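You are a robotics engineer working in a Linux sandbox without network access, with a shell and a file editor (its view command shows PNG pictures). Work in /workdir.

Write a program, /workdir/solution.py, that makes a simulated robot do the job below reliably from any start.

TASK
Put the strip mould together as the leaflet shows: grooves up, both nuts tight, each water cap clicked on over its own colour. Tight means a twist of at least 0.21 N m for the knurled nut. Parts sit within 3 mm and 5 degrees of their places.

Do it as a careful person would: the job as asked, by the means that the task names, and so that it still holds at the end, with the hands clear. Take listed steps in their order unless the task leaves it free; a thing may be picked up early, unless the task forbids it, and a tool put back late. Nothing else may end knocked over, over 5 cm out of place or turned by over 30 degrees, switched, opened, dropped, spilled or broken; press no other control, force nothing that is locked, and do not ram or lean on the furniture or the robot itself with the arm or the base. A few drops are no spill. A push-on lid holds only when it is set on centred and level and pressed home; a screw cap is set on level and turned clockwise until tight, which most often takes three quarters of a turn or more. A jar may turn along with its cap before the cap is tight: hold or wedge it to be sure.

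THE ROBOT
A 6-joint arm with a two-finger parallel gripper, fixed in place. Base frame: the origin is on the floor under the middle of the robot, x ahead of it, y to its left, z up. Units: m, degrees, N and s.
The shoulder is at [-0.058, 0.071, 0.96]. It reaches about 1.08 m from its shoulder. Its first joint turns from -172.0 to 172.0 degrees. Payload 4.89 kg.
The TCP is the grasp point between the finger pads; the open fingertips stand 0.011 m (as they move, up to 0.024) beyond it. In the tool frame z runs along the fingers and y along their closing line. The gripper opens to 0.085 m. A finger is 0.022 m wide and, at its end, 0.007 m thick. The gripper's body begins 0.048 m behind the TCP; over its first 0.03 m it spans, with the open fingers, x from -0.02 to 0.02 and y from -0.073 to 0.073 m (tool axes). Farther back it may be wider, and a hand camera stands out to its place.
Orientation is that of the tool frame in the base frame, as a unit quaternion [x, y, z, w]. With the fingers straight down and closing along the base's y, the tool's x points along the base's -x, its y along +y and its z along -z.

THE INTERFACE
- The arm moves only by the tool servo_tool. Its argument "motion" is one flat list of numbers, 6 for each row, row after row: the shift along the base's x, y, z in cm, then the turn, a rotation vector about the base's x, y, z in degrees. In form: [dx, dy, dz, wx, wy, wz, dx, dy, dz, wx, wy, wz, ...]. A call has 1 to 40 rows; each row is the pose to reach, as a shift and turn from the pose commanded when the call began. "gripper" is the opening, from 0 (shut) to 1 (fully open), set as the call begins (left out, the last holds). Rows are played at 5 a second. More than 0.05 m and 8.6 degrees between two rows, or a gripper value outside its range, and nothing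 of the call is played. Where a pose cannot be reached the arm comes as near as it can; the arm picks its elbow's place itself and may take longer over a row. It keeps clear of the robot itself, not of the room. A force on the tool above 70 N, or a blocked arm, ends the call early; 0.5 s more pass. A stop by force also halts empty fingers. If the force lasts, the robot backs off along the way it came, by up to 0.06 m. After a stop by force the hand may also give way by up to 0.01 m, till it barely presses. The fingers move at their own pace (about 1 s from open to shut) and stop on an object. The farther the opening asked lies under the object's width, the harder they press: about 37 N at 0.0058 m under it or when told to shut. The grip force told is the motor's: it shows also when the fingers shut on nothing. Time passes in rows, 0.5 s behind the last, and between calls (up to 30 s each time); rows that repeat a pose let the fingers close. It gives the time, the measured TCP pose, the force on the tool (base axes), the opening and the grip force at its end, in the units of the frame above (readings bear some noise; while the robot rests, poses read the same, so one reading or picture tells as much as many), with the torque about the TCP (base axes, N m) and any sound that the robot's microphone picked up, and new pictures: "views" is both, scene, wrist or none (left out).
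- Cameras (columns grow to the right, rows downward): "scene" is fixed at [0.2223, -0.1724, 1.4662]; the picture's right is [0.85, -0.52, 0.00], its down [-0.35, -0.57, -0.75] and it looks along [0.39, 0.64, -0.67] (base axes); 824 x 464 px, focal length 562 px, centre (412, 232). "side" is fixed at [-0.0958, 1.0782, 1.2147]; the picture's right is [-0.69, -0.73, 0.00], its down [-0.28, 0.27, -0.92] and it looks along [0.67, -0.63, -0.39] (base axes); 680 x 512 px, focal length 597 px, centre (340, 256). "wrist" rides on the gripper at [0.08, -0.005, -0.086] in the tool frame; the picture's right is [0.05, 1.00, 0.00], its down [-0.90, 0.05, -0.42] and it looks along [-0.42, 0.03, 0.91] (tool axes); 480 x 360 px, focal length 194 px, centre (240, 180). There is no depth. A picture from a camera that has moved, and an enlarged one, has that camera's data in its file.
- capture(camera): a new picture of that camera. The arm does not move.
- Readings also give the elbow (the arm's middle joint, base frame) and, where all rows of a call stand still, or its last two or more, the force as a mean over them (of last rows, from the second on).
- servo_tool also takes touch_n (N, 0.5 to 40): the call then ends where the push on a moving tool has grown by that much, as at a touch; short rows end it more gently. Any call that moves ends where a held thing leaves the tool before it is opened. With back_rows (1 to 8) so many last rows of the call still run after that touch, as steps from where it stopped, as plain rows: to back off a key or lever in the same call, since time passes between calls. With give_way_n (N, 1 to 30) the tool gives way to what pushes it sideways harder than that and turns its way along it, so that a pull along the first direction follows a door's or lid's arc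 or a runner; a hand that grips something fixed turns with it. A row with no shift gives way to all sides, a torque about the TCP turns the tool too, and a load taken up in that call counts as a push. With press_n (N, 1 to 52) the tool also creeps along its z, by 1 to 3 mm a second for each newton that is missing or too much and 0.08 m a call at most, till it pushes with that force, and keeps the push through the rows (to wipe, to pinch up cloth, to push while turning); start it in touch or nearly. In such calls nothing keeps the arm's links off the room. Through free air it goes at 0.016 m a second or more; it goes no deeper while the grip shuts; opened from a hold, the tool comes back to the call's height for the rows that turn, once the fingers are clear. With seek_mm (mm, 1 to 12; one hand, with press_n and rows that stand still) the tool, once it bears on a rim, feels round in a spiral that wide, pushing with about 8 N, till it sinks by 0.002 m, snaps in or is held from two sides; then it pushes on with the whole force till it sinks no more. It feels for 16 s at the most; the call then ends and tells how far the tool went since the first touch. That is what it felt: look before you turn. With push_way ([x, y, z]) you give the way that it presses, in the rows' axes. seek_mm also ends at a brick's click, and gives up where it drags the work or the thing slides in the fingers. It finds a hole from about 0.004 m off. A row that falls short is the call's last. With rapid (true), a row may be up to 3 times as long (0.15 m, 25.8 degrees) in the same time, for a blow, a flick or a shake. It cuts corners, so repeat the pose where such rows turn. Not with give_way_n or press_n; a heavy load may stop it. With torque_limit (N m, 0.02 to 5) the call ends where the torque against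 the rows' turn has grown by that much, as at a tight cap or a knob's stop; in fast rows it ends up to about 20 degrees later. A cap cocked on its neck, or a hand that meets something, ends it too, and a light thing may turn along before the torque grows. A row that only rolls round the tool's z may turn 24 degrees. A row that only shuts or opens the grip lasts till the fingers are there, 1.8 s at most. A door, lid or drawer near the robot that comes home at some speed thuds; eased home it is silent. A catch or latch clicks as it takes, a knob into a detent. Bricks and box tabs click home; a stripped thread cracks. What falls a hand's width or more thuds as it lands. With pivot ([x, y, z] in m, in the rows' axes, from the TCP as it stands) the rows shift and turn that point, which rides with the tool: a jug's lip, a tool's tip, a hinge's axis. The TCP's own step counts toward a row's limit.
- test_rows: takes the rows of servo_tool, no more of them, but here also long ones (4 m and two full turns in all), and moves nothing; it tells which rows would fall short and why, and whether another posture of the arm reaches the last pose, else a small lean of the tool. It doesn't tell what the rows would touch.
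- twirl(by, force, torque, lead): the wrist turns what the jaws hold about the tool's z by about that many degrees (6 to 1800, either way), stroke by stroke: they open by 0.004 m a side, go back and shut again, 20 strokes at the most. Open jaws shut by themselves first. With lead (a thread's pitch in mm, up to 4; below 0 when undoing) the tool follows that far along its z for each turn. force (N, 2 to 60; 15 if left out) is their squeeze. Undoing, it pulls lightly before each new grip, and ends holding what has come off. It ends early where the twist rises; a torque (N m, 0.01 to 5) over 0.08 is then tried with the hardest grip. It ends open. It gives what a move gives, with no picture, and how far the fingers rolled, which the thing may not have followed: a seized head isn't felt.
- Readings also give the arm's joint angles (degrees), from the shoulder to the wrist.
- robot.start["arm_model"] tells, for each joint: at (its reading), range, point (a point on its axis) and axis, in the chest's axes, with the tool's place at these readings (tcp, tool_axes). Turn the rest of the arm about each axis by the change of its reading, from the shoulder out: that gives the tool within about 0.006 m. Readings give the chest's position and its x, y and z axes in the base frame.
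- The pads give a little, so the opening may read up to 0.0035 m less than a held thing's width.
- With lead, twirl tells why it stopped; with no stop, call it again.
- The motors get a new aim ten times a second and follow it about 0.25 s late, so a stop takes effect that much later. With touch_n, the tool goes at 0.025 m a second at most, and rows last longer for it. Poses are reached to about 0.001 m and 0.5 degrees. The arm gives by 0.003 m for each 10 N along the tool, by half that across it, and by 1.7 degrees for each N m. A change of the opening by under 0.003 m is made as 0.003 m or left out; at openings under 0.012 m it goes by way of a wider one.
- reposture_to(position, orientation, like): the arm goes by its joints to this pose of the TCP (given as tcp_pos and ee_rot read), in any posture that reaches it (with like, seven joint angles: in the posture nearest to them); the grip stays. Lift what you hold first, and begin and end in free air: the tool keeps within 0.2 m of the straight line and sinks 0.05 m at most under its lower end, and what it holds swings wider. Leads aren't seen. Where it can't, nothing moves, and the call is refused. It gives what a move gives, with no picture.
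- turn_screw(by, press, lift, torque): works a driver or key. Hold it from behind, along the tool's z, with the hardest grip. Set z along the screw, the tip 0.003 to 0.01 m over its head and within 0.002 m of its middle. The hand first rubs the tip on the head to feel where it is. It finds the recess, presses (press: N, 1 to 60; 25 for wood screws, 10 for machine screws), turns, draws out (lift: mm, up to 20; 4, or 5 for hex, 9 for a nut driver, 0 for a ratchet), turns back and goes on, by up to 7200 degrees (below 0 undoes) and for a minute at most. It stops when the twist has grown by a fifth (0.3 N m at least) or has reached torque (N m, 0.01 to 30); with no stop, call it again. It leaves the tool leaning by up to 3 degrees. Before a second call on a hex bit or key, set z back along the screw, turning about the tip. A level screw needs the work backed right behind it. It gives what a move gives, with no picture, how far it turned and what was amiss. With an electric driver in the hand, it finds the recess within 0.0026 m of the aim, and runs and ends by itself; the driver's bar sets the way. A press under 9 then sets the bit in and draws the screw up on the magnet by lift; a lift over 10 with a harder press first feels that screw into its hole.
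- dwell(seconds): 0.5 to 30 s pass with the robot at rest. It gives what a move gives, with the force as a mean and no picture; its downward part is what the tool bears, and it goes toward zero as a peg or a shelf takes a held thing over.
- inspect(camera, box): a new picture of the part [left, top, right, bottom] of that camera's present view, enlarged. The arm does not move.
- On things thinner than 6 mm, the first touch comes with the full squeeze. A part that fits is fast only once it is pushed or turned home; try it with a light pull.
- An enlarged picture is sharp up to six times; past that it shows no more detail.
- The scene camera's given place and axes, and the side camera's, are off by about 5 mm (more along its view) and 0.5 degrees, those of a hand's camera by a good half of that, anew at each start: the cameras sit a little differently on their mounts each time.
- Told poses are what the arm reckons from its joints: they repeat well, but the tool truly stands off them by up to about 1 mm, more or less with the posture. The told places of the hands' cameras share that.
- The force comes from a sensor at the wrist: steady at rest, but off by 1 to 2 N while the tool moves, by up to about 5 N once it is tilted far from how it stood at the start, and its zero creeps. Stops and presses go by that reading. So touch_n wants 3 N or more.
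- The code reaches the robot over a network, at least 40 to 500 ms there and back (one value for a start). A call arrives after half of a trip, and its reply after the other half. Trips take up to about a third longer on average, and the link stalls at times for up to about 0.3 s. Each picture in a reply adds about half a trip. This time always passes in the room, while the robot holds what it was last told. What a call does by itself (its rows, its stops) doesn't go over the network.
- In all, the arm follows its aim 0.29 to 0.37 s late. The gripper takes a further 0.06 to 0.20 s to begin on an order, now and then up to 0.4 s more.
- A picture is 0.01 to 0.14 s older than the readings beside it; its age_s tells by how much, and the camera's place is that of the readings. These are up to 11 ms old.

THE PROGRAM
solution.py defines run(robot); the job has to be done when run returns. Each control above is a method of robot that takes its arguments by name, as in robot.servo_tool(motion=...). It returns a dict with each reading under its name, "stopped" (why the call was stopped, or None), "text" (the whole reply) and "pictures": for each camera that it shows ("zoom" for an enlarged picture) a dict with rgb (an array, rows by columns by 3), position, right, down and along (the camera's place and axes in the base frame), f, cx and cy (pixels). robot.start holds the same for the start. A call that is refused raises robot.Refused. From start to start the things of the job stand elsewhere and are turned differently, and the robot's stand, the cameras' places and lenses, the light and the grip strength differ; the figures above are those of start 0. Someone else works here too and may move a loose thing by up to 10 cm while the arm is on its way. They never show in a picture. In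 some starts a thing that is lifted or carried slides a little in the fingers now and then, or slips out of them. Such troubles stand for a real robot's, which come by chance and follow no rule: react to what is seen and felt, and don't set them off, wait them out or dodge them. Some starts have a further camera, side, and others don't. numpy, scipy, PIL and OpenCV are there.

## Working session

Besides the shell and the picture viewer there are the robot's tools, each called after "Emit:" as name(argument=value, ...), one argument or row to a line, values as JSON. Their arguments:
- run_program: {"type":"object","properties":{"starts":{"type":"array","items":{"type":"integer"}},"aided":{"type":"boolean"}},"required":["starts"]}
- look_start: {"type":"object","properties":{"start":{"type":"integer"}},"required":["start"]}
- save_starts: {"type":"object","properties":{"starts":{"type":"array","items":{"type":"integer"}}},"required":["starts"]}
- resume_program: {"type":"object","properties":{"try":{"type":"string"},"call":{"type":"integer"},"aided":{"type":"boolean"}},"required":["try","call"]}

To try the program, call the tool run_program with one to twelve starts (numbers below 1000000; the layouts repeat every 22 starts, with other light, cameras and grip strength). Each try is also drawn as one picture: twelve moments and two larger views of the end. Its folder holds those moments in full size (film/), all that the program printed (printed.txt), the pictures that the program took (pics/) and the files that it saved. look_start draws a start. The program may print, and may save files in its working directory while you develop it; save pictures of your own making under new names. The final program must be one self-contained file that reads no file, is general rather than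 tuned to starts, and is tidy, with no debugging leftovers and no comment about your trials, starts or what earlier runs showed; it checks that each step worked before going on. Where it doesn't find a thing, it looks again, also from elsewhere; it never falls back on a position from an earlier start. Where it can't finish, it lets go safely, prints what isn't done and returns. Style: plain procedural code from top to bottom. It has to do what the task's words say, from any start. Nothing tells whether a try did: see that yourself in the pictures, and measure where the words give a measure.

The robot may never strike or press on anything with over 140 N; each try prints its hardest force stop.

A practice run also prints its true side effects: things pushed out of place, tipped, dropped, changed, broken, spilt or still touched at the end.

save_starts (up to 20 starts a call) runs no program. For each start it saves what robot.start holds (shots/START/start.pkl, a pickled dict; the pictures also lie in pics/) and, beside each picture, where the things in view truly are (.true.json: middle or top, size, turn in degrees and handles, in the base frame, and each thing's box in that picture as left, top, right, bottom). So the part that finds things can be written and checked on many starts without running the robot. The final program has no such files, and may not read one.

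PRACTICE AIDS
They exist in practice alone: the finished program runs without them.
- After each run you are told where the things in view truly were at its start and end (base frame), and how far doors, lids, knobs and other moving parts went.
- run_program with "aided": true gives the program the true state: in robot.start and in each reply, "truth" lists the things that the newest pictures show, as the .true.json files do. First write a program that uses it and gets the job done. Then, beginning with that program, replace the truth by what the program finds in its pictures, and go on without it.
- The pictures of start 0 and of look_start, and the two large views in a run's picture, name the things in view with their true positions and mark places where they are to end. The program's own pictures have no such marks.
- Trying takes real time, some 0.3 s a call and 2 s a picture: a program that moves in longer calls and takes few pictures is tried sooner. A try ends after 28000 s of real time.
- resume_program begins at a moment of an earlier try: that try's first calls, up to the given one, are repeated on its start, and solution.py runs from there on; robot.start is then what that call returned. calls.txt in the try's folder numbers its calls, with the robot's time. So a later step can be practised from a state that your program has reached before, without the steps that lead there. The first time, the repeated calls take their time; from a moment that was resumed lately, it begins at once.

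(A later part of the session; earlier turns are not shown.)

```bash
cd /workdir && cat src/10_head.py src/20_shapes.py src/30_arm.py
```

```text
"""Put the strip mould together.

Lengths are in mm, angles in degrees, forces in N. A pose is a 4 x 4 matrix in the
robot's base frame. Things are located by fitting their edges to the wrist camera's
pictures; every part is looked at before it is gripped, in the hand, and once it is in.
"""
from itertools import combinations, islice, permutations, product
from types import SimpleNamespace

import cv2
import numpy as np
from numpy.linalg import inv, norm
from scipy import ndimage
from scipy.optimize import least_squares
from scipy.spatial import Delaunay, cKDTree
from scipy.spatial.transform import Rotation

S = SimpleNamespace()  # what is known of the robot and the bench


class Trouble(Exception):
    """A step did not work out."""


# ---------------------------------------------------------------- poses

def pose(x=0.0, y=0.0, z=0.0, yaw=0.0, pitch=0.0, roll=0.0):
    T = np.eye(4)
    T[:3, :3] = Rotation.from_euler("ZYX", [yaw, pitch, roll], degrees=True).as_matrix()
    T[:3, 3] = x, y, z
    return T


def twist(v):
    """The pose for a shift and a rotation vector."""
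    T = np.eye(4)
    T[:3, :3] = Rotation.from_rotvec(v[3:6], degrees=True).as_matrix()
    T[:3, 3] = v[:3]
    return T


def change(A, B):
    """Shift and rotation vector, in the outer frame's axes, that lead from pose A to B."""
    turn = Rotation.from_matrix(B[:3, :3] @ A[:3, :3].T).as_rotvec(degrees=True)
    return np.r_[B[:3, 3] - A[:3, 3], turn]


def changed(A, v):
    T = twist(v)
    T[:3, :3] = T[:3, :3] @ A[:3, :3]
    T[:3, 3] += A[:3, 3]
    return T


def raised(T, dz):
    return pose(z=dz) @ T


def apply(T, points):
    return np.asarray(points, float) @ T[:3, :3].T + T[:3, 3]


def unit(v):
    return v / (norm(v, axis=-1, keepdims=True) + 1e-12)


def heading(v):
    return np.degrees(np.arctan2(v[1], v[0]))


def angle_between(a, b):
    return np.degrees(np.arccos(np.clip(unit(np.array(a, float)) @ unit(np.array(b, float)), -1, 1)))


def wrapped(angle):
    return (angle + 180) % 360 - 180


# ---------------------------------------------------------------- the kit
# A shape is a list of stacks. A stack's levels are (z, radius) or (z, half x, half y).
# The sizes are nominal; the kit's scale is measured at the start.

def solid(*levels, at=(0, 0)):
    return np.array(at, float), np.array(levels, float), True


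def hollow(*levels, at=(0, 0)):
    return np.array(at, float), np.array(levels, float), False


NIPPLES = [(x, -55.9) for x in (-110, -55, 55, 110)]
SHAPES = {
    "base": [solid((0, 152, 55), (8, 152, 55), at=(0, -15)),
             solid((8, 146, 36), (19, 146, 36)),
             hollow((8, 19.35, 7.4), (19, 19.35, 7.4))]
    + [hollow((8, 97.35, 8.4), (19, 97.35, 8.4), at=(0, y)) for y in (-19, 19)]
    + [hollow((8, 7.35, 22.4), (19, 7.35, 22.4), at=(x, 0)) for x in (-109, 109)]
    + [hollow((8, 6.3), (19, 6.3), at=(x, 0)) for x in (-130, 130)]
    + [solid((20, 3.7), (56, 3.8), (57, 3), at=(x, 0)) for x in (-62, 62)]
    + [solid((8, 9.4), (18, 9.4), (18, 4.4), (27.6, 4.4), (30, 3), at=at) for at in NIPPLES],
    "runner block": [solid((0.7, 18, 7), (21.4, 18, 7), (22, 17.4, 6.4)), hollow((20, 2, 7), (22, 2, 7))],
    "cavity insert": [solid((0.5, 97, 8), (21.6, 97, 8), (22, 96.6, 7.6)),
                      hollow((19.6, 92.5, 3.7), (22, 92.5, 3.7))],
    "end stop": [solid((0, 21, 6), (1, 22, 7), (21, 22, 7), (22, 21, 6))],
    "guide pillar": [solid((0, 4.8), (1.4, 6), (55.6, 6), (57, 4.8))],
    "top plate": [solid((0.7, 146, 28), (11.2, 146, 28), (12, 145.2, 27.2))]
    + [hollow((0.7, r), (11.3, r), (12, r + 0.7), at=(x, 0))
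       for x, r in ((-130, 9.45), (-62, 4.6), (0, 6.35), (62, 4.6), (130, 9.45))],
    "guide bush": [solid((0.8, 8.9), (11, 8.9), (11, 12), (19.6, 12)),
                   hollow((0.8, 6.3), (19.6, 6.3))],
    "sprue bush": [solid((1, 6), (11, 6), (11, 11), (20.3, 11), (22, 9.5)),
                   hollow((17.8, 1.5), (22, 4.2))],
    "locating ring": [solid((0, 20), (8.4, 20)), hollow((0, 11.35), (8.4, 11.35))],
    "knurled nut": [solid((0, 9), (5, 9), (5, 14.7), (14.5, 14.7)),
                    hollow((0, 4.35), (14.5, 4.35))],
    "red cap": [solid((0, 8), (16.5, 8), (18, 6.5)), hollow((0, 4.8), (13, 4.8))],
    "rack": [solid((0, 65, 24), (18, 65, 24))]
    + [hollow((4, 7), (18, 7), at=(x, 0)) for x in (-45, 0, 45)],
}
SHAPES["blue cap"] = SHAPES["red cap"]


def outside(kind, points):
    """Roughly how far points (in the thing's frame) lie outside it; below zero inside."""
    points = points / S.scale
    gap = np.full(points.shape[:-1], np.inf)
    for at, levels, is_solid in SHAPES[kind]:
        x, y, z = points[..., 0] - at[0], points[..., 1] - at[1], points[..., 2]
        half = [np.interp(z, levels[:, 0], size) for size in levels.T[1:]]
        if len(half) == 1:
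            d = np.hypot(x, y) - half[0]
        else:
            d = np.maximum(abs(x) - half[0], abs(y) - half[1])
        d = np.maximum(d, np.maximum(levels[0, 0] - z, z - levels[-1, 0]))
        gap = np.minimum(gap, d) if is_solid else np.maximum(gap, -d)
    return gap * S.scale


def edges(kind, step, eye=None):
    """Points and directions along a thing's edges, and along its outline seen from eye."""
    def count(length):  # the short edges of a long thing are sampled more densely
        return int(max(length, np.sqrt(length * SHAPES[kind][0][1][0, 1] * 1.5)) / step)

    points, ways = [], []
    for at, levels, is_solid in SHAPES[kind]:
        lines, tall = [], np.flatnonzero(np.diff(levels[:, 0]) > 3)
        if levels.shape[1] == 2:
            for z, r in levels:
                a = np.linspace(0, 2 * np.pi, max(6, count(2 * np.pi * r)), endpoint=False)
                points.append(np.c_[at[0] + r * np.cos(a), at[1] + r * np.sin(a), 0 * a + z])
                ways.append(np.c_[-np.sin(a), np.cos(a), 0 * a])
            if is_solid and eye is not None:
                z, r = levels.T
                to_eye = eye[:2] / S.scale - at
                spread = np.arccos(np.minimum(1, r / (norm(to_eye) + 1e-9)))
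                for a in np.radians(heading(to_eye)) + np.array([spread, -spread]):
                    q = np.c_[at[0] + r * np.cos(a), at[1] + r * np.sin(a), z]
                    lines += [(q[i], q[i + 1]) for i in tall]
        else:
            q = np.array([[[at[0] + i * a, at[1] + j * b, z]
                           for i, j in ((1, 1), (-1, 1), (-1, -1), (1, -1))] for z, a, b in levels])
            lines += [(ring[k], ring[k - 1]) for ring in q for k in range(4)]
            lines += [(q[i, k], q[i + 1, k]) for i in tall for k in range(4)]
        for a, b in lines:
            n = count(norm(b - a))
            points.append(a + (b - a) * ((np.arange(n) + 0.5) / max(n, 1))[:, None])
            ways.append(np.tile(unit(b - a), (n, 1)))
    return np.vstack(points) * S.scale, np.vstack(ways)


def corners(kind):
    """The corners of the box round a thing, in its own frame."""
    points = edges(kind, 2)[0]
    return np.array(list(product(*zip(points.min(0), points.max(0)))))


def middle(kind):
    return corners(kind).mean(0)


def extent(kind):
    return np.ptp(corners(kind), axis=0)


def is_long(kind):
    return extent(kind).max() > 100


def is_round(kind, T=np.eye(4)):
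    """Whether the thing, lying so, looks the same from all sides."""
    return SHAPES[kind][0][1].shape[1] == 2 and abs(T[2, 2]) > 0.99


def resting(kind, T):
    """The thing turned as in T, standing on the plane z = 0 with its middle over the origin."""
    turn = pose(*-T[:3, 3]) @ T
    foot = 0 if T[2, 2] > 0.99 else apply(turn, edges(kind, 2)[0])[:, 2].min()
    return pose(*-apply(turn, middle(kind))[:2], -foot) @ turn


def scenery(without=None):
    return [(thing.kind, thing.pose) for thing in S.things if thing is not without]


def add_thing(kind, T):
    S.things.append(SimpleNamespace(kind=kind, pose=T, fitted=kind == "base"))


def things(kind):
    return [thing for thing in S.things if thing.kind == kind]


# ---------------------------------------------------------------- the arm

def read_arm(start):
    """Link lengths of the arm, from its model."""
    model = start["arm_model"]
    point = (np.array(model["point"]) + start["chest position"]) * 1000
    axis = np.array(model["axis"])
    tcp = (np.array(model["tcp"]) + start["chest position"]) * 1000
    S.shoulder = np.r_[point[0, :2], point[1, 2]]
    S.upper_arm = norm(np.cross(point[3] - point[1], axis[1]))
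    S.forearm = norm(np.cross(point[4] - point[3], axis[1]))
    S.wrist_side = (point[5] - point[0]) @ axis[1]
    S.wrist_ahead = abs((point[6] - point[5]) @ axis[5])
    S.tool_length = abs((tcp - point[5]) @ axis[6])


def wrist(position, way):
    """For a tool at position pointing along way: the wrist's centre, its side and forward axes."""
    centre = position - S.tool_length * way
    out = (centre - S.shoulder)[:2]
    turn = np.arctan2(out[1], out[0]) - np.arcsin(min(1, S.wrist_side / norm(out)))
    side = np.array([-np.sin(turn), np.cos(turn), 0])
    return centre, side, unit(np.cross(way, side))


def roll_of(T):
    """The last joint's angle; zero with the camera on the robot's side."""
    ahead = wrist(T[:3, 3], T[:3, 2])[2]
    return np.degrees(np.arctan2(ahead @ T[:3, 1], -ahead @ T[:3, 0]))


def tool_pose(position, way, roll):
    T = np.eye(4)
    back = -wrist(position, way)[2]
    T[:3] = np.c_[back, np.cross(way, back), way, position]
    return T @ pose(yaw=roll)


def hand_down(position, yaw, lean=0.0):
    """Fingers down, the camera behind them as seen along yaw, the tips leaning ahead."""
    return pose(*position, yaw=yaw, pitch=180 - lean)


def forearm_end(T):
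    centre, side, ahead = wrist(T[:3, 3], T[:3, 2])
    return centre - S.wrist_ahead * ahead - S.wrist_side * side


def slack(T):
    """How much of the arm's length is to spare at this pose; below zero it is out of reach."""
    if abs(roll_of(T)) > 172:
        return -100.0
    span = norm(forearm_end(T) - S.shoulder)
    return min(S.upper_arm + S.forearm - 3 - span, span - 170)


def tip_length(width):
    """How far the fingertips stand beyond the TCP; the fingers swing on 57.5 mm links."""
    return np.sqrt(57.5 ** 2 - (width / 2 - 5.5) ** 2) - 33.3


def hand_balls(width):
    """The gripper and its camera as balls (x, y, z, radius) in the tool frame."""
    y, tip = width / 2, tip_length(width)
    finger = [(x, y + 3.7, tip - back, 3.7)
              for x in (-7.6, -2.5, 2.5, 7.6) for back in np.linspace(3.7, 36, 8)]
    finger += [(x, y + 7, tip - back, 6) for x in (-3, 3) for back in (24, 33)]
    finger += [(x, side, z, 11) for x in (-8, 8) for side, z in (
        (y + 12, tip - 48), (y + 21, tip - 55), (y / 2 + 38, tip - 72), (y / 4 + 46, -70),
        (y / 4 + 46, -88), (y / 2 + 12, -48), (y / 4 + 14, -64), (34, -88))]
    finger = np.array(finger)
    body = [(x, y, -60, 12) for x in (-8, 8) for y in (-12, 0, 12)]
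    body += [(0, 0, -98, 38), (0, 0, -135, 42), (0, 0, -170, 42), (0, 0, -205, 42),
             (-42, 0, -118, 27), (*apply(S.mount, [0, 0, -17]), 25), (52, 0, -120, 14)]
    return np.vstack([finger, finger * [1, -1, 1, 1], body])


def robot_balls(T, width):
    """The hand, wrist and forearm as balls in the base frame."""
    hand = hand_balls(width)
    centre, side, ahead = wrist(T[:3, 3], T[:3, 2])
    end = forearm_end(T)
    span = min(norm(end - S.shoulder), S.upper_arm + S.forearm)
    along = (span ** 2 + S.upper_arm ** 2 - S.forearm ** 2) / (2 * span)
    out = unit(end - S.shoulder)
    elbow = (S.shoulder + along * out
             + np.sqrt(max(0, S.upper_arm ** 2 - along ** 2)) * np.cross(out, side))
    chain = [centre, centre - (S.wrist_ahead + 15) * ahead, end - 20 * side, elbow]
    links = np.vstack([np.linspace(a, b, 6) for a, b in zip(chain, chain[1:])])
    return np.vstack([np.c_[apply(T, hand[:, :3]), hand[:, 3]],
                      np.c_[links, np.full(len(links), 46)]])


def note(reply):
    """Take over the readings of a reply."""
    S.reply = reply
    S.hand = pose(*np.array(reply["tcp_pos"]) * 1000)
    S.hand[:3, :3] = Rotation.from_quat(reply["ee_rot"]).as_matrix()
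    S.width = reply["width"] * 1000
    S.force = np.array(reply.get("mean force", reply["wrist_force"]))
    S.clicked |= any(row.startswith("heard") and ("snap" in row or "click" in row)
                     for row in reply["text"].splitlines())


def play(poses, width=None, **options):
    """Move through the poses, one a row. True if the arm got through them all.

    Rows count from the commanded pose, which the robot does not tell; S.aim keeps track of it.
    """
    if width is not None:
        options["gripper"] = float(np.clip(width / 85, 0, 1))
    for first in range(0, len(poses), 40):
        batch = poses[first:first + 40]
        rows = np.array([change(S.aim, T) for T in batch])
        note(S.robot.servo_tool(motion=(rows / [10, 10, 10, 1, 1, 1]).ravel().tolist(), **options))
        dev_move(batch, options)  #dev
        if "on the row's line" in S.reply["text"] and "touch_n" in options:
            way = rows[-1, :3]
            S.aim = changed(S.aim, rows[-1] * (change(S.aim, S.hand)[:3] @ way) / (way @ way + 1e-9))
            return False
        if S.reply["stopped"] or "out of reach" in S.reply["text"]:
            S.aim, S.steady = S.hand.copy(), 0
            return False
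        S.aim = batch[-1].copy()
        if norm(S.force) < 8 and "touch_n" not in options:
            off = change(S.aim, S.hand)
            S.steady = 1 if norm(off[:3]) > 3 or norm(off[3:]) > 2 else min(S.steady + 1, 20)
            S.aim = changed(S.aim, off / S.steady)
    return True


def line(A, B, step):
    """Poses from A to B in rows of at most step."""
    v = change(A, B)
    n = int(max(1, np.ceil(norm(v[:3]) / step), np.ceil(norm(v[3:]) / 7)))
    return [changed(A, v * (i + 1) / n) for i in range(n)]


def slide(goal, step=25, rest=0, **options):
    """Go straight to goal and stay for so many rows."""
    return play(line(S.aim, goal, step) + [goal] * rest, **options)


def swing(A, B):
    """Rows from A to B that keep the last joint within its range."""
    rolls = roll_of(A), roll_of(B)
    n = max(1, int(norm(change(A, B)[:3]) / 40))
    while True:
        poses = [tool_pose((1 - t) * A[:3, 3] + t * B[:3, 3], unit((1 - t) * A[:3, 2] + t * B[:3, 2]),
                           (1 - t) * rolls[0] + t * rolls[1]) for t in np.arange(1, n + 1) / n]
        steps = np.array([change(a, b) for a, b in zip([A] + poses, poses)])
        excess = max(norm(steps[:, :3], axis=1).max() / 40, norm(steps[:, 3:], axis=1).max() / 8)
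        if excess <= 1:
            return poses
        n = int(n * excess) + 1
```

```bash
cd /workdir && cat src/40_vision.py src/50_base.py
```

```text
# ---------------------------------------------------------------- pictures

def as_view(picture, on_hand):
    camera = pose(*np.array(picture["position"]) * 1000)
    axes = np.c_[picture["right"], picture["down"], picture["along"]]
    camera[:3, :3] = Rotation.from_matrix(axes).as_matrix()
    return SimpleNamespace(rgb=picture["rgb"], told=camera, f=picture["f"],
                           centre=np.array([picture["cx"], picture["cy"]]) - 0.5,
                           hand=S.hand if on_hand else None, width=S.width)


def camera_of(view):
    return view.told if view.hand is None else view.told @ S.camera_error


def project(view, points):
    q = apply(inv(camera_of(view)), points)
    return view.centre + view.f * q[..., :2] / np.maximum(q[..., 2:], 1e-3)


def rays(view, pixels):
    flat = (np.asarray(pixels, float) - view.centre) / view.f
    return np.concatenate([flat, np.ones_like(flat[..., :1])], -1) @ camera_of(view)[:3, :3].T


def pixels_per_mm(view, point):
    return view.f / max(apply(inv(camera_of(view)), point)[2], 30)


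def in_picture(view, pixels, margin=3):
    return ((pixels > margin) & (pixels < np.array(view.rgb.shape[1::-1]) - 1 - margin)).all(-1)


def sample(image, pixels):
    """Interpolated values of an image at an array of pixels."""
    flat = pixels.reshape(-1, 2).astype(np.float32)
    padded = np.resize(flat, (-(-len(flat) // 1000), 1000, 2))
    values = cv2.remap(image, padded, None, cv2.INTER_LINEAR, borderMode=cv2.BORDER_REPLICATE)
    return values.reshape(-1, *image.shape[2:])[:len(flat)].reshape(*pixels.shape[:-1], *image.shape[2:])


def joined(tiles, axis):
    """Pictures set side by side, their exposures matched along the seams."""
    whole = tiles[0].astype(np.float32)
    for tile in tiles[1:]:
        gain = np.median((whole.take([-2, -1], axis).sum((axis, 2)) + 6)
                         / (tile.take([0, 1], axis).sum((axis, 2)) + 6))
        whole = np.concatenate([whole, tile * np.float32(gain)], axis)
    return whole


def mosaic(camera, zoom, low, high):
    """One enlarged picture, put together from as many tiles as cover the box low..high."""
    size = np.array(S.robot.start["pictures"][camera]["rgb"].shape[1::-1])
    tile = (size / zoom).astype(int)
    low, high = np.clip(low, 0, size), np.clip(high, 0, size)
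    count = np.clip(np.ceil((high - low) / tile), 1, int(zoom)).astype(int)
    origin = np.clip((low + high - count * tile) // 2, 0, size - count * tile).astype(int)
    tiles = [[S.robot.inspect(camera=camera, box=np.r_[origin + tile * (i, j),
                                                       origin + tile * (i + 1, j + 1)].tolist())
              ["pictures"]["zoom"] for i in range(count[0])] for j in range(count[1])]
    view = as_view(tiles[0][0], camera == "wrist")
    rows = [joined([tile["rgb"] for tile in row], 1) for row in tiles]
    view.rgb = joined(rows, 0).round().clip(0, 255).astype(np.uint8)
    dev_view(view)  #dev
    return view


def look(points, tiles=1):
    """The sharpest wrist picture of these points that takes no more than so many tiles."""
    S.lens.told = S.hand @ S.mount
    size = np.array(S.lens.rgb.shape[1::-1])
    pixels = np.clip(project(S.lens, points), 0, size)
    low, high = pixels.min(0) - 3, pixels.max(0) + 3
    for zoom in (6, 5, 4, 3, 2, 1.5, 1):
        count = np.ceil(np.minimum(high - low, size) * zoom / size)
        if count.prod() <= tiles and count.max() <= zoom:
            return mosaic("wrist", zoom, low, high)


def hidden(view, points):
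    """Which points the gripper or the leaflet hides."""
    eye = camera_of(view)[:3, 3]
    covered = np.zeros(len(points), bool)
    if view.hand is not None:
        balls = hand_balls(view.width)[:-2]
        centres = apply(view.hand, balls[:, :3]) - eye
        along = unit(points - eye) @ centres.T
        nearest = np.clip(along, 0, norm(points - eye, axis=1)[:, None])
        covered |= ((centres ** 2).sum(1) - 2 * along * nearest + nearest ** 2 < (balls[:, 3] + 1) ** 2).any(1)
    for leaflet in things("leaflet"):
        a, b = apply(inv(leaflet.pose), eye), apply(inv(leaflet.pose), points)
        crossing = a + (b - a) * a[1] / (a[1] - b[:, 1:2] + 1e-9)
        covered |= (a[1] * b[:, 1] < 0) & (outside("leaflet", crossing) < 5)
    return covered


def visible_edges(kind, T, view, others=(), step=1.0):
    """The thing's edge points and directions (own frame) that show in the view."""
    eye = camera_of(view)[:3, 3]
    points, ways = edges(kind, step, apply(inv(T), eye))
    world = apply(T, points)
    keep = in_picture(view, project(view, world)) & (outside(kind, points) < 0.1)
    keep &= ~hidden(view, world)
    for other, place in [(kind, T), *others]:
        if keep.any() and norm(place[:3, 3] - world[keep], axis=1).min() < 260:
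            sight = (world[keep, None] + unit(eye - world[keep])[:, None]
                     * np.geomspace(0.4, 90, 30)[:, None])
            keep[keep] = outside(other, apply(inv(place), sight)).min(1) > -0.08
    return points[keep], ways[keep]


def edge_normals(view, points, ways):
    pixels = project(view, points)
    tangents = unit(project(view, points + 0.1 * ways) - pixels)
    return pixels, tangents[..., ::-1] * [1, -1]


def edges_across(view, pixels, normals, reach):
    """Where the picture has edges along each normal (in pixels), and how clear they are."""
    across = np.arange(-reach - 2, reach + 3)
    grid = (pixels[:, None, None] + normals[:, None, None] * across[:, None, None]
            + (normals[:, ::-1] * [1, -1])[:, None, None] * np.arange(-2, 3)[:, None])
    profile = ndimage.gaussian_filter1d(sample(view.rgb, grid).mean(2), 0.6, axis=1)
    slope = norm(profile[:, 2:] - profile[:, :-2], axis=2)
    before, here, after = slope[:, :-2], slope[:, 1:-1], slope[:, 2:]
    peak = (here > before) & (here >= after)
    peak &= here > 0.3 * ndimage.maximum_filter1d(here, 7, axis=1)
    offset = across[2:-2] + peak * 0.5 * (before - after) / np.minimum(before - 2 * here + after, -1e-6)
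    return offset, peak * here ** 2 / (here ** 2 + 8 ** 2)


def fit(kind, T, views, freedom, others=(), blur=2.0, axes=np.eye(3)):
    """Refine a thing's pose so that its edges lie on those in the views.

    freedom: how far it may shift along and turn about the given axes (0 holds it).
    Returns the pose and the share of its edges that are borne out.
    """
    freedom = np.array(freedom, float)
    free = np.flatnonzero(freedom)
    pivot = pose(*apply(T, middle(kind)))
    pivot[:3, :3] = axes
    local = inv(pivot) @ T
    step = np.clip(extent(kind).max() / 150, 0.7, 2.0)
    x, score, seen = np.zeros(6), 0.0, []
    blurs = [b for b in (4, 2, 1, 0.5, 0.25) if b <= blur] + [0.15]
    for round_, spread in enumerate(blurs):
        T = pivot @ twist(x) @ local
        if round_ in (0, len(blurs) - 2):
            seen = [(view, *visible_edges(kind, T, view, others, step)) for view in views]
            seen = [entry for entry in seen if len(entry[1]) >= 12]
        if not seen:
            return T, 0.0
        terms = []
        for view, points, ways in seen:
            world = apply(T, points)
            sigma = max(0.7, spread * pixels_per_mm(view, world.mean(0)))
            pixels, normals = edge_normals(view, world, ways @ T[:3, :3].T)
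            moves = [project(view, apply(pivot @ twist(x + 0.01 * np.eye(6)[i]) @ local, points))
                     for i in free]
            slopes = ((np.array(moves) - pixels) * normals).sum(2).T / 0.01
            terms.append((*edges_across(view, pixels, normals, int(2.5 * sigma) + 3), slopes, sigma))
        dx = np.zeros(len(free))
        for _ in range(8):
            A = np.diag(1 / freedom[free] ** 2)
            b = -A @ (x[free] + dx)
            support = []
            for offset, clearness, slopes, sigma in terms:
                miss = offset - (slopes @ dx)[:, None]
                pull = clearness * np.exp(-0.5 * (miss / sigma) ** 2)
                total = pull.sum(1)
                weight = total / (total + 0.3) / sigma ** 2
                A += slopes.T @ (slopes * weight[:, None])
                b += slopes.T @ (weight * (pull * miss).sum(1) / (total + 1e-9))
                support.append(pull.max(1))
            dx += np.linalg.solve(A, b)
        x[free] += dx
        score = np.concatenate(support).mean()
    return pivot @ twist(x) @ local, score


def edge_field(view, low, high, shrink):
    """Edge directions (as doubled angles, length up to 1) in a box of the picture."""
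    crop = view.rgb[low[1]:high[1], low[0]:high[0]].astype(np.float32)
    crop = 100 * np.log(cv2.GaussianBlur(crop, (0, 0), max(0.8, 0.25 * shrink)) + 20)
    gx, gy = cv2.Sobel(crop, -1, 1, 0) / 4, cv2.Sobel(crop, -1, 0, 1) / 4
    xx, xy, yy = (gx * gx).sum(2), (gx * gy).sum(2), (gy * gy).sum(2)
    field = np.dstack([xx - yy, 2 * xy]) / (xx + yy + 6 ** 2)[..., None]
    return cv2.GaussianBlur(field, (0, 0), max(0.5, 0.5 * shrink))


def search(kind, guesses, views, reach, step, others=(), plane=np.eye(3)[:2]):
    """The best match among the guesses, each shifted in a plane by up to reach, and its score."""
    ticks = np.arange(-round(reach / step), round(reach / step) + 1) * step
    shifts = np.array(list(product(ticks, ticks))) @ plane
    spacing = np.clip(extent(kind).max() / 40, 2, 8)
    sums, counts = np.zeros((len(guesses), len(shifts))), np.full((len(guesses), 1), 10.0)
    for view in views:
        around = np.vstack([apply(T, corners(kind)) for T in guesses])
        around = project(view, around[:, None] + shifts[[0, len(ticks) - 1, -len(ticks), -1]])
        size = view.rgb.shape[1::-1]
        low = np.clip(around.min((0, 1)) - 8, 0, size).astype(int)
        high = np.clip(around.max((0, 1)) + 8, 0, size).astype(int)
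        if (high - low).min() < 8:
            continue
        field = edge_field(view, low, high, step * pixels_per_mm(view, guesses[0][:3, 3]))
        field[[0, -1]] = field[:, [0, -1]] = 0
        for i, T in enumerate(guesses):
            points, ways = visible_edges(kind, T, view, others, spacing)
            if len(points):
                world = apply(T, points)
                nx, ny = edge_normals(view, world, ways @ T[:3, :3].T)[1].T
                found = sample(field, project(view, world + shifts[:, None]) - low)
                sums[i] += (found * np.c_[nx * nx - ny * ny, 2 * nx * ny]).sum((1, 2))
                counts[i] += len(points)
    i, j = np.unravel_index(np.argmax(sums / counts), sums.shape)
    return pose(*shifts[j]) @ guesses[i], (sums / counts)[i, j]


def hues(rgb, grey):
    """Log ratios of red to green and of green to blue; grey is the picture's neutral tint."""
    r, g, b = np.moveaxis(np.log((rgb + 8.0) / grey), -1, 0)
    return r - g, g - b


def colour_masks(rgb, grey):
    """Which pixels have which of the kit's colours."""
    warm, yellow = hues(rgb, grey)
    return {"red": (warm > 0.4) & (yellow < 0.45 * warm),
            "blue": (warm + yellow < -0.45) & (yellow < -0.2),
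            "copper": (warm > 0.28) & (yellow > 0.45 * warm) & (yellow < 2.2 * warm),
            "brass": (yellow > 0.35) & (yellow > 1.7 * warm),
            "wood": (warm > 0.1) & (yellow > 0.2),
            "plain": (abs(warm) < 0.28) & (abs(yellow) < 0.35)}


def tint(view):
    grey = np.median(view.rgb[:view.rgb.shape[0] * 2 // 3:4, ::4].reshape(-1, 3), axis=0) + 8.0
    return np.sqrt(grey / grey.mean())


# ---------------------------------------------------------------- finding the mould

def spot_base(view):
    """The mould's pose in one picture, guessed from its red collars and proved by its edges."""
    warm, yellow = hues(cv2.GaussianBlur(view.rgb, (0, 0), 0.8), tint(view))
    red = ((warm > 0.3) & (yellow < 0.6 * warm)).astype(np.uint8)
    red = cv2.morphologyEx(red, cv2.MORPH_CLOSE, np.ones((3, 3)))
    boxes = cv2.connectedComponentsWithStats(red)[2][1:]
    boxes = sorted((box for box in boxes if box[4] >= 12), key=lambda box: -box[4])[:30]
    eye = camera_of(view)[:3, 3]
    blue = [(x, y, 8) for x in (-140, -83, -33, 33, 83, 140) for y in (-63, -52)]
    blue += [(x, y, 16) for x in (-85, -35, 35, 85) for y in (-19, 19)]
    grey = [(x, y, 20) for x in (-138, -124, 124, 138) for y in (-22, 22)]
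    grey += [(-38, 0, 20), (38, 0, 20), (-12, -54, 8), (12, -54, 8)]
    blueness = -(warm + yellow).astype(np.float32)
    guesses = []
    for one, two in permutations(boxes, 2):
        a, b = rays(view, [box[:2] + box[2:4] / 2 - 0.5 for box in (one, two)])
        if max(a[2], b[2]) > -0.1:
            continue
        a, b = a / -a[2], b / -b[2]
        for (x1, y), (x2, _) in combinations(NIPPLES, 2):
            collar = eye + a * S.scale * (x2 - x1) / (norm(b - a) + 1e-9)
            if 12 < max(one[2:4]) / pixels_per_mm(view, collar) < 34:
                T = pose(*collar, yaw=heading(b - a)) @ pose(*-S.scale * np.array([x1, y, 15]))
                on_blue, on_grey = (sample(blueness, project(view, apply(T, S.scale * np.array(p))))
                                    for p in (blue, grey))
                guesses.append((np.clip(on_blue[:, None] - on_grey, -0.3, 0.3).mean(), T))
    best, best_score = None, 0.42
    for contrast, T in sorted(guesses, key=lambda guess: -guess[0])[:3]:
        if contrast > 0.19:
            T, score = fit("base", T, [view], [30, 30, 30, 0, 0, 5], blur=4)
            dev('spot', contrast, score, T[:3, 3].round())  #dev
            if score > best_score:
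                best, best_score = T, score
    return best


def within_reach(T, spare=10):
    """The pose, drawn toward the robot until the arm reaches it with so much to spare."""
    inward = np.r_[unit((S.shoulder - T[:3, 3])[:2]), 0]
    for _ in range(60):
        if slack(T) > spare:
            break
        near = norm(forearm_end(T) - S.shoulder) < 400
        T = pose(*inward * (-10 if near else 10)) @ T
    return T


def find_base():
    """Sight the mould from two places; where the sight lines meet tells its size."""
    size = S.robot.start["pictures"]["scene"]["rgb"].shape[1::-1]
    height = S.hand[2, 3] + 60
    view = mosaic("scene", 2, (0, 0), size)
    first = spot_base(view)
    for bearing in (20, -20, 55, -55):
        if first is None:
            T = hand_down(apply(pose(*S.shoulder[:2], height, yaw=bearing), [430, 0, 0]), bearing, 10)
            slide(raised(S.aim, height - S.aim[2, 3]))
            play(swing(S.aim, T) + [T])
            view = mosaic("wrist", 2, (0, 0), S.lens.rgb.shape[1::-1])
            first = spot_base(view)
    if first is None:
        raise Trouble("the mould is not to be seen")
    first_eye = camera_of(view)[:3, 3]
    for aside in (0, 150, -150):
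        T = first @ hand_down([aside, -110, max(270, S.aim[2, 3] - first[2, 3])], 90)
        T = within_reach(T)
        slide(raised(S.aim, T[2, 3] - S.aim[2, 3]), width=85)
        play(swing(S.aim, T) + [T])
        view = mosaic("wrist", 2, (0, 0), S.lens.rgb.shape[1::-1])
        second, eye = spot_base(view), camera_of(view)[:3, 3]
        if second is not None and norm(eye - first_eye) > 100:
            apart = (second[:3, 3] - eye) - (first[:3, 3] - first_eye)
            S.scale = (first_eye - eye) @ apart / (apart @ apart)
            S.base = pose(*eye + S.scale * (second[:3, 3] - eye), yaw=heading(second[:, 0]))
            dev('base', S.scale, S.base[:3, 3], heading(S.base[:, 0]))  #dev
            return
    raise Trouble("the mould is not to be seen from the hand")


def adjust(sightings, touched=None):
    """The mould's pose and size and the camera's seat that explain all the sightings."""
    marks = np.array([(x, y, z) for x in (-130, -45, 45, 130) for y, z in ((-56, 18), (25, 19))])

    def take(x):
        S.base, S.scale, S.camera_error = pose(*x[:3], yaw=x[3]), x[4], twist(x[5:])

    def misses(x):
        take(x)
        terms = [x[5:] / [30, 30, 30, 4, 4, 4]]
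        for view, in_camera in sightings:
            seen = apply(in_camera, marks)
            pixels = view.centre + view.f * seen[:, :2] / seen[:, 2:]
            miss = project(view, apply(S.base, marks * S.scale)) - pixels
            terms.append((miss * seen[:, 2:] / view.f)[in_picture(view, pixels)].ravel())
        if touched is not None:
            terms.append([10 * (x[2] + 20 * S.scale - touched)])
        return np.concatenate(terms)

    start = np.r_[S.base[:3, 3], heading(S.base[:, 0]), S.scale, change(np.eye(4), S.camera_error)]
    result = least_squares(misses, start, loss="soft_l1", f_scale=0.3, x_scale="jac")
    take(result.x)
    dev('adjust', result.x.round(3), 'rms', np.sqrt((result.fun[6:] ** 2).mean()).round(3))  #dev


def calibrate():
    """Look at the mould from several sides and touch it, to learn how the camera sits."""
    sightings = []
    for x, y, z, yaw in ((0, -40, 200, 90), (0, -45, 110, 90), (0, -55, 125, 35),
                         (0, -55, 125, 145), (-70, -60, 130, 100), (70, -60, 130, 80)):
        T = within_reach(S.base @ hand_down([x, y, z], yaw))
        play(swing(S.aim, T) + [T] * 2)
        view = look(apply(S.base, corners("base")), tiles=4)
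        guess = search("base", [S.base], [view], 10, 1.5)[0]
        T, score = fit("base", guess, [view], [10, 10, 20, 1, 1, 2], blur=4)
        dev('calib', round(score, 2), change(S.base, T).round(2))  #dev
        if score > 0.4:
            in_camera = inv(camera_of(view)) @ T
            in_camera[:3, 3] /= S.scale
            sightings.append((view, in_camera))
        if len(sightings) >= 2:
            adjust(sightings)
    if len(sightings) < 4:
        raise Trouble("the mould is not seen clearly enough")
    on_land = S.base @ hand_down(np.array([38, 0, 20]) * S.scale + [0, 0, tip_length(0)], 90)
    slide(raised(on_land, 70), width=0, rest=3)
    slide(raised(on_land, 14))
    if slide(raised(on_land, -14), step=2, touch_n=4):
        raise Trouble("the mould is not felt where it is seen")
    slide(raised(S.aim, -1.2), rest=2)
    adjust(sightings, S.hand[2, 3] - tip_length(0))
    S.table, S.bench = S.base[2, 3], S.base @ pose(-40)
    add_thing("base", S.base)
    slide(raised(on_land, 70))


def begin(robot):
    S.__dict__.clear()
    S.robot, S.things, S.skins, S.held = robot, [], {}, None
    S.clicked, S.steady, S.surveys = False, 1, 0
    S.ground, S.failed, S.steps = [], [], []
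    note(robot.start)
    read_arm(robot.start)
    S.aim, S.dropped_at = S.hand.copy(), None
    S.scale, S.camera_error = 1.0, np.eye(4)
    S.lens = as_view(robot.start["pictures"]["wrist"], True)
    S.mount = inv(S.hand) @ S.lens.told
```

```bash
cd /workdir && cat src/60_survey.py src/70_ways.py
```

```text
# ---------------------------------------------------------------- finding the parts

CELL = 2.0  # of the bench map
COLOUR = {"top plate": "light", "rack": "wood", "cavity insert": "copper",
          "red cap": "red", "blue cap": "blue", "guide bush": "brass", "runner block": "brass",
          "locating ring": "plain", "knurled nut": "plain", "end stop": "plain",
          "sprue bush": "plain", "guide pillar": "plain"}
KIT = {"top plate": 1, "cavity insert": 2, "rack": 1, "red cap": 2, "blue cap": 2, "guide bush": 2,
       "runner block": 1, "locating ring": 1, "knurled nut": 2, "sprue bush": 1, "end stop": 2,
       "guide pillar": 2}


def cells(shape=(400, 610)):
    """Offsets from the middle of a map with so many cells, at the height where it cuts things."""
    y, x = (np.indices(shape) - (np.array(shape)[:, None, None] - 1) / 2) * CELL
    return np.dstack([x, y, 0 * x + 7])


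def bench_maps(views):
    """For each colour, and for bare bench: in what share of the views each cell shows it."""
    grid = apply(S.bench, cells())
    sums, total = {}, 1e-9
    for view in views:
        pixels = project(view, grid)
        covered = hidden(view, grid[::4, ::4].reshape(-1, 3)).reshape(grid[::4, ::4, 0].shape)
        covered = cv2.resize(cv2.dilate(covered.astype(np.uint8), None), grid.shape[1::-1]) > 0
        seen = in_picture(view, pixels) & ~covered
        weight = seen / norm(grid - camera_of(view)[:3, 3], axis=2) ** 2 * 1e5
        rgb = sample(cv2.GaussianBlur(view.rgb, (0, 0), 0.8), pixels).astype(np.float32)
        middle_of_bench = seen & (norm((cells()[..., :2] - (0, -80)) / (2, 1), axis=2) < 220)
        if middle_of_bench.sum() < 500:
            continue
        plain = np.median(rgb[middle_of_bench], axis=0) + 8
        tone = np.log((rgb + 8) / plain)
        for tolerance in (0.3, 0.16, 0.12):
            bare = (abs(tone.mean(2)) < tolerance) & (np.ptp(tone, axis=2) < 0.1) & seen
            spread = cv2.blur(np.dstack([tone * bare[..., None], bare]), (41, 41))
            tone -= spread[..., :3] / (spread[..., 3:] + 0.02)
        masks = colour_masks(rgb, np.sqrt(plain / plain.mean()))
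        masks = {name: mask & ~bare for name, mask in masks.items()}
        masks.update(bare=bare, light=masks["plain"] & (tone.mean(2) > -0.1))
        for name, mask in masks.items():
            sums[name] = sums.get(name, 0) + weight * mask
        total = total + weight
    return {name: (value / total).astype(np.float32) for name, value in sums.items()}


def footprint(kind, T, shape, margin=0.0):
    """The cells of a map of that shape which the thing covers; T is from the map's middle."""
    outline = apply(T, edges(kind, 3)[0])[:, :2] / CELL + (np.array(shape[::-1]) - 1) / 2
    mask = np.zeros(shape, np.uint8)
    cv2.fillConvexPoly(mask, cv2.convexHull((outline * 16).astype(np.int32)), 1, shift=4)
    return ndimage.distance_transform_edt(mask == 0) * CELL <= margin


def prospects(kind, rest, maps):
    """Where the map, outside the known things, looks most like the thing in this resting position."""
    card = apply(inv(things("leaflet")[0].pose) @ S.bench, cells())
    allowed = (abs(card[..., 0]) > extent("leaflet")[0] / 2 - 10) | (card[..., 1] < 0)
    for other, T in scenery():
        allowed &= ~footprint(other, inv(S.bench) @ T, allowed.shape, 3)
    colour_map = maps[COLOUR[kind]] * allowed
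    size = norm(np.ptp(apply(rest, corners(kind)), axis=0)[:2])
    shape = (int(size / CELL / 2) * 2 + 15,) * 2
    yaws = [0] if is_round(kind, rest) else np.arange(-90, 90, np.clip(600 / size, 3, 15))
    matches = []
    for yaw in yaws:
        inner, near, outer = (footprint(kind, pose(yaw=yaw) @ rest, shape, margin) for margin in (1, 5, 11))
        rim = outer & ~near
        matches.append(cv2.filter2D(colour_map ** 1.5, -1, inner / inner.sum() - rim / rim.sum()))
    apart = np.zeros_like(allowed)
    for level in (0.3, 0.5, 0.7, 0.9):
        _, patches, boxes, _ = cv2.connectedComponentsWithStats((colour_map > level).astype(np.uint8))
        apart |= ((boxes[:, 2:4].max(1) < size + 100) & (boxes[:, 4] > 0.2 * inner.sum()))[patches]
    best = np.max(matches, axis=0) * allowed * ndimage.binary_dilation(apart, iterations=8)
    best_yaw, found = np.argmax(matches, axis=0), []
    while len(found) < 60 and best.max() > 0.15:
        i, j = np.unravel_index(best.argmax(), best.shape)
        T = pose(*cells()[i, j, :2], yaw=yaws[best_yaw[i, j]]) @ rest
        found.append((best[i, j], S.bench @ T))
        best[footprint(kind, T, best.shape, 8)] = 0
    return found


def nearest_views(views, point, count):
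    seeing = [view for view in views if in_picture(view, project(view, point), 10)
              and not hidden(view, point[None])[0]]
    return sorted(seeing, key=lambda view: norm(camera_of(view)[:3, 3] - point))[:count]


def turned(kind, T, swing_of_ends, count):
    """Guesses at a pose, turned a little either way."""
    most = 0 if is_round(kind, T) else min(60, np.degrees(2 * swing_of_ends / extent(kind).max()))
    pivot = pose(*apply(T, middle(kind)))
    return [pivot @ pose(yaw=turn) @ inv(pivot) @ T for turn in np.unique(np.linspace(-most, most, count))]


def admit(kind, rated, views):
    """Take the best rated poses, in plain sight and clear of known things, for the lacking parts."""
    for _, T in sorted(rated, key=lambda entry: -entry[0]):
        centre = apply(T, middle(kind))
        apart = all(norm(centre - apply(U, middle(other))) > 12 and outside(other, apply(inv(U), centre)) > 3
                    for other, U in scenery())
        if lacking(kind) and apart and len(nearest_views(views, centre, 2)) == 2:
            add_thing(kind, T)


def find_upright(kind, views, maps):
    """Find the lacking things of a kind that stand on the bench."""
    rough, rated = [], []
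    for match, T in prospects(kind, resting(kind, pose()), maps):
        near = nearest_views(views, apply(T, middle(kind)), 4)
        T, score = search(kind, turned(kind, T, 18, 11), near[:3], 7.5, 1.5)
        rough.append((score + 0.1 * match, match, T, near))
    for r, match, T, near in sorted(rough, key=lambda entry: -entry[0])[:lacking(kind) + 6]:
        T = search(kind, turned(kind, T, 3, 7), near, 2, 1)[0]
        T, score = fit(kind, T, near, [3, 3, 0, 0, 0, 0 if is_round(kind) else 5], scenery(), 1)
        dev(kind, match, score, (inv(S.bench) @ T)[:2, 3].round(), r)  #dev
        if score > 0.33:
            rated.append((score + 0.3 * match, T))
    admit(kind, rated, views)


def is_on_bench(points, margin):
    """Whether points lie within the ground where things have been seen, or that near to it."""
    ground = Delaunay([spot + step for spot in S.ground for step in product((-margin, margin), repeat=2)])
    return ground.find_simplex(points[..., :2]) >= 0


def on_any_face(kind, guess, views):
    """Mark and pose of a part near the guess, whichever face it lies on; a round one may lean."""
    centre, others, rated = apply(guess, middle(kind)), scenery(), []
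    near = nearest_views(views, centre, 3)
    yaws = heading(guess[:, 0]) + np.arange(-5, 6) if is_long(kind) else np.arange(0, 180, 9)
    for roll in (0, 180, 90, -90) + ((72, -72, 58, -58) if is_round(kind) else ()):
        rest, leans = resting(kind, pose(roll=roll)), roll % 90 != 0
        guesses = [pose(*centre[:2], S.table, yaw) @ rest for yaw in yaws[:1 if is_round(kind, rest) else None]]
        T = search(kind, guesses, near, 18, 1.5, others)[0]
        T = search(kind, turned(kind, T, 3, 7), near, 2, 1, others)[0]
        freedom = [3, 3, leans, 5 * leans, 5 * leans, 0 if is_round(kind, T) else 5]
        T, score = fit(kind, T, near, freedom, others, 1 + leans)
        unlikely = 0.04 * leans + 0.12 * (roll == 180 and not is_round(kind)) - 0.09 * (roll == 0)
        rated.append((score - unlikely, T))
    dev('faces', kind, (inv(S.base) @ guess)[:2, 3].round(), [round(float(r[0]), 2) for r in rated])  #dev
    return max(rated, key=lambda entry: entry[0])


def find_fallen(kind, views, maps):
    """Find the loose parts of a kind anew, allowing that they have fallen over."""
    found = [thing for thing in things(kind) if not thing.fitted and thing.pose[2, 3] < S.table + 2]
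    S.things = [thing for thing in S.things if not any(thing is other for other in found)]
    rest = resting(kind, pose(roll=90))
    guesses = [thing.pose for thing in found]
    likely = sorted(prospects(kind, rest, maps), key=lambda entry: -entry[0] - 0.6 * is_on_bench(entry[1][:3, 3], 30))
    guesses += [T for _, T in likely[:8]]
    if S.dropped_at is not None and not is_long(kind):
        guesses += [pose(*S.dropped_at + step, S.table) @ rest for step in product((-32, 0, 32), repeat=2)]
    rated = [on_any_face(kind, guess, views) for guess in guesses]
    admit(kind, [(mark + 0.15 * read_map(maps[COLOUR[kind]], apply(T, surface(kind))).mean(), T)
                 for mark, T in rated if mark > 0.42], views)


def read_map(image, points):
    return sample(image, apply(inv(S.bench), points)[..., :2] / CELL + (np.array(image.shape[::-1]) - 1) / 2)


def find_leaflet(light):
    """The leaflet leans back from its bright lower edge, behind the mould."""
    def brightness(T, x, y):
        return read_map(light, apply(T, np.c_[x, 0 * x + y, 0 * x]))

    x = np.arange(-150, 151, 10)
    T = max((S.base @ pose(0, y, 6, yaw) for y in range(45, 220, 2) for yaw in range(-30, 31)),
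            key=lambda T: (brightness(T, x, 4) + brightness(T, x, 12) - 2 * brightness(T, x, -4)).sum())
    x = np.arange(-400, 400)
    run = np.cumsum(np.max([brightness(T, x, y) for y in (3, 6)], axis=0) - brightness(T, x, -5) - 0.3)
    gain = np.where(abs(x - x[:, None] - 430) < 70, run - run[:, None], -np.inf)
    left, right = x[list(np.unravel_index(gain.argmax(), gain.shape))]
    half = (right - left) / 2 / S.scale  # the model widens upward, where it is less certain
    SHAPES["leaflet"] = [solid((0, half + 1, 2), (1.5 * half, half + 8, 7), at=(0, 2))]
    add_thing("leaflet", T @ pose((left + right) / 2, roll=-25))


def survey():
    """Look the bench over from above, each time from somewhat other places."""
    spread, ahead = [(1, 0), (1.25, 35), (0.8, -35)][S.surveys % 3]
    S.surveys += 1
    views = []
    if things("leaflet"):
        travel(within_reach(raised(before_leaflet(S.aim), S.table + 200 - S.aim[2, 3])))
    slide(within_reach(raised(S.aim, S.table + 280 - S.aim[2, 3])), width=85)
    for x, y in ((330, 30), (330, -170), (110, -170), (-110, -170), (-330, -170), (-330, 30), (0, -30)):
        T = within_reach(S.bench @ hand_down([40 + x * spread, y + ahead, 280], 90))
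        play(swing(S.aim, T) + [T])
        views.append(mosaic("wrist", 3, (0, 0), S.lens.rgb.shape[1::-1]))
    return views


def move_base(T):
    """Take T as the mould's pose; what is fitted to it goes along."""
    for thing in S.things:
        if thing.fitted:
            thing.pose = T @ inv(S.base) @ thing.pose
    S.base = T


def follow_base(views):
    """Make sure where the mould stands."""
    views = nearest_views(views, S.base[:3, 3], 3)
    on_it = [(thing.kind, inv(S.base) @ thing.pose) for thing in S.things[1:] if thing.fitted]
    for most, reach, step in ((1, 4, 1), (40, 130, 5)):
        guesses = [S.base @ pose(yaw=yaw) for yaw in np.linspace(-most, most, most + 3)]
        T = search("base", guesses, views, reach, step)[0]
        T = search("base", turned("base", T, 4, 7), views, 5, 1)[0]
        T, score = fit("base", T, views, [3, 3, 0, 0, 0, 2], [(kind, T @ U) for kind, U in on_it], 1)
        dev('follow base', score, change(S.base, T))  #dev
        if score > 0.35:
            return move_base(T)
    raise Trouble("the mould is not found again")


def find_pillars(views):
    for rack in things("rack"):
        rated = []
        for x in (-45, 0, 45):
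            T = rack.pose @ pose(x * S.scale, 0, 4 * S.scale)
            near = nearest_views(views, T[:3, 3], 4)
            T = search("guide pillar", [T], near, 3, 1, scenery())[0]
            rated.append(fit("guide pillar", T, near, [3, 3, 0, 0, 0, 0], scenery(), 1))
        dev('pillars', [round(float(r[1]), 2) for r in rated])  #dev
        for T, score in sorted(rated, key=lambda entry: -entry[1])[:lacking("guide pillar")]:
            if score > 0.33:
                add_thing("guide pillar", T)


def lacking(kind):
    return KIT[kind] - len(things(kind))


def take_stock(views, upset=None):
    """Find the mould, the leaflet, the loose parts and whatever else lies about.

    upset: the kind of part with which something has just gone wrong.
    """
    S.things = [thing for thing in S.things if thing.fitted or thing.kind == "leaflet"]
    follow_base(views)
    if not things("leaflet"):
        find_leaflet(bench_maps(views)["light"])
    maps = bench_maps(views)
    for kind in KIT:
        if kind == "guide pillar":
            find_pillars(views)
        if lacking(kind):
            find_upright(kind, views, maps)
    S.ground += [thing.pose[:2, 3] for thing in S.things]
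    for kind in KIT:
        if kind not in ("rack", "top plate") and (lacking(kind) or kind == upset):
            find_fallen(kind, views, maps)
    known = np.zeros(maps["bare"].shape, bool)
    for kind, T in scenery():
        known |= footprint(kind, inv(S.bench) @ T, known.shape, 45 if kind == "leaflet" else 12)
    rest = ndimage.binary_opening((maps["bare"] < 0.15) & ~known, iterations=2)
    _, patches, boxes, _ = cv2.connectedComponentsWithStats(rest.astype(np.uint8))
    small = (boxes[:, 2:4].max(1) * CELL < 250)[patches] & ndimage.binary_erosion(rest)
    S.clutter = np.vstack([apply(raised(S.bench, z), cells()[small]) for z in (-3, 5, 13)])
    dev('STOCK lacking', {kind: lacking(kind) for kind in KIT if lacking(kind)}, [(t.kind, round(t.pose[2, 2], 1)) for t in S.things[2:] if t.pose[2, 2] < 0.99 and t.kind != 'leaflet'])  #dev


# ---------------------------------------------------------------- keeping clear

def surface(kind):
    """Points all over a thing's skin, in its own frame."""
    if kind not in S.skins:
        box, step = corners(kind), 8 if kind == "leaflet" else 2.5
        axes = [np.linspace(a, b, int((b - a) / step) + 2) for a, b in zip(box[0], box[-1])]
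        grid = np.stack(np.meshgrid(*axes), -1).reshape(-1, 3)
        gap = outside(kind, grid)
        S.skins[kind] = np.vstack([grid[(gap < 0.01) & (gap > -step)], edges(kind, step)[0]])
    return S.skins[kind]


def obstacles(without=None):
    return cKDTree(np.vstack([S.clutter] + [apply(T, surface(kind)) for kind, T in scenery(without)]))


def clearance(poses, width, tree, load=()):
    """The least gap between the robot, with the points of its load, and all else."""
    balls = [robot_balls(T, width) for T in poses]
    balls += [np.c_[apply(T, load), np.zeros(len(load))] for T in poses if len(load)]
    balls = np.vstack(balls)
    nearest = tree.query(balls[:, :3], distance_upper_bound=70)[0]
    return (np.minimum(nearest, balls[:, 2] - S.table + 6) - balls[:, 3]).min()


def before_leaflet(T):
    """The pose, drawn forward to where the hand turns clear of the leaflet."""
    card = things("leaflet")[0].pose
    back = np.cross([0, 0, 1], card[:3, 0])
    return pose(*-back * max(0, (T[:3, 3] - card[:3, 3]) @ back + 150)) @ T


def ways_out(T, height):
    """Ways from T into free air: straight up, also forward, or round the leaflet's end as well."""
    card = things("leaflet")[0].pose
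    up = within_reach(raised(T, height - T[2, 3]), 0)
    aside = within_reach(pose(*card[:3, 0] * 70 * np.sign(apply(inv(card), T[:3, 3])[0])) @ up, 0)
    return [up], [up, before_leaflet(up)], [up, aside, before_leaflet(aside)]


def travel(goal, width=None):
    """Go to goal by the lowest way on which the robot and its load keep clear."""
    tree = obstacles(S.held)
    load = apply(S.grip, edges(S.held.kind, 6)[0]) if S.held else ()
    widest = max(S.width, width or 0)
    ends = [(T, min(6, clearance([T], widest, tree, load)) - 2) for T in (S.aim, goal)]

    def is_clear(T, caution):  # it may be as tight as at the way's ends only close to them
        gap = min(10, *(gap + norm(change(end, T) * [1, 1, 0, 3, 3, 3]) / 8 for end, gap in ends))
        return slack(T) > -1 and clearance([T], widest, tree, load) > min(gap, caution * gap)

    lowest = S.table + 110
    if S.held:
        lowest = S.table + 27 + max(T[2, 3] - apply(T, load)[:, 2].min() for T in (S.aim, goal))
    lowest = max(lowest, *(min(T[2, 3], S.table + 150) for T in (S.aim, goal)))
    for caution, height in product((1, 0.3), lowest + np.array([0, 10, 20, 30, 45, 60, 80, 120])):
        for out, back in sorted(product(ways_out(S.aim, height), ways_out(goal, height)),
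                                key=lambda pair: len(pair[0] + pair[1])):
            stops = out + back[::-1]
            rows = line(S.aim, stops[0], 20)
            rows += [T for A, B in zip(stops, stops[1:]) for T in [A] + swing(A, B)]
            rows += [stops[-1]] + line(stops[-1], goal, 20) + [goal]
            if all(is_clear(T, caution) for A, B in zip([S.aim] + rows, rows) for T in line(A, B, 14)):
                dev('travel height', height - S.table, 'stops', len(out), len(back))  #dev
                if not play(rows, width):
                    raise Trouble("the arm was stopped on its way")
                return
    raise Trouble("there is no clear way")
```

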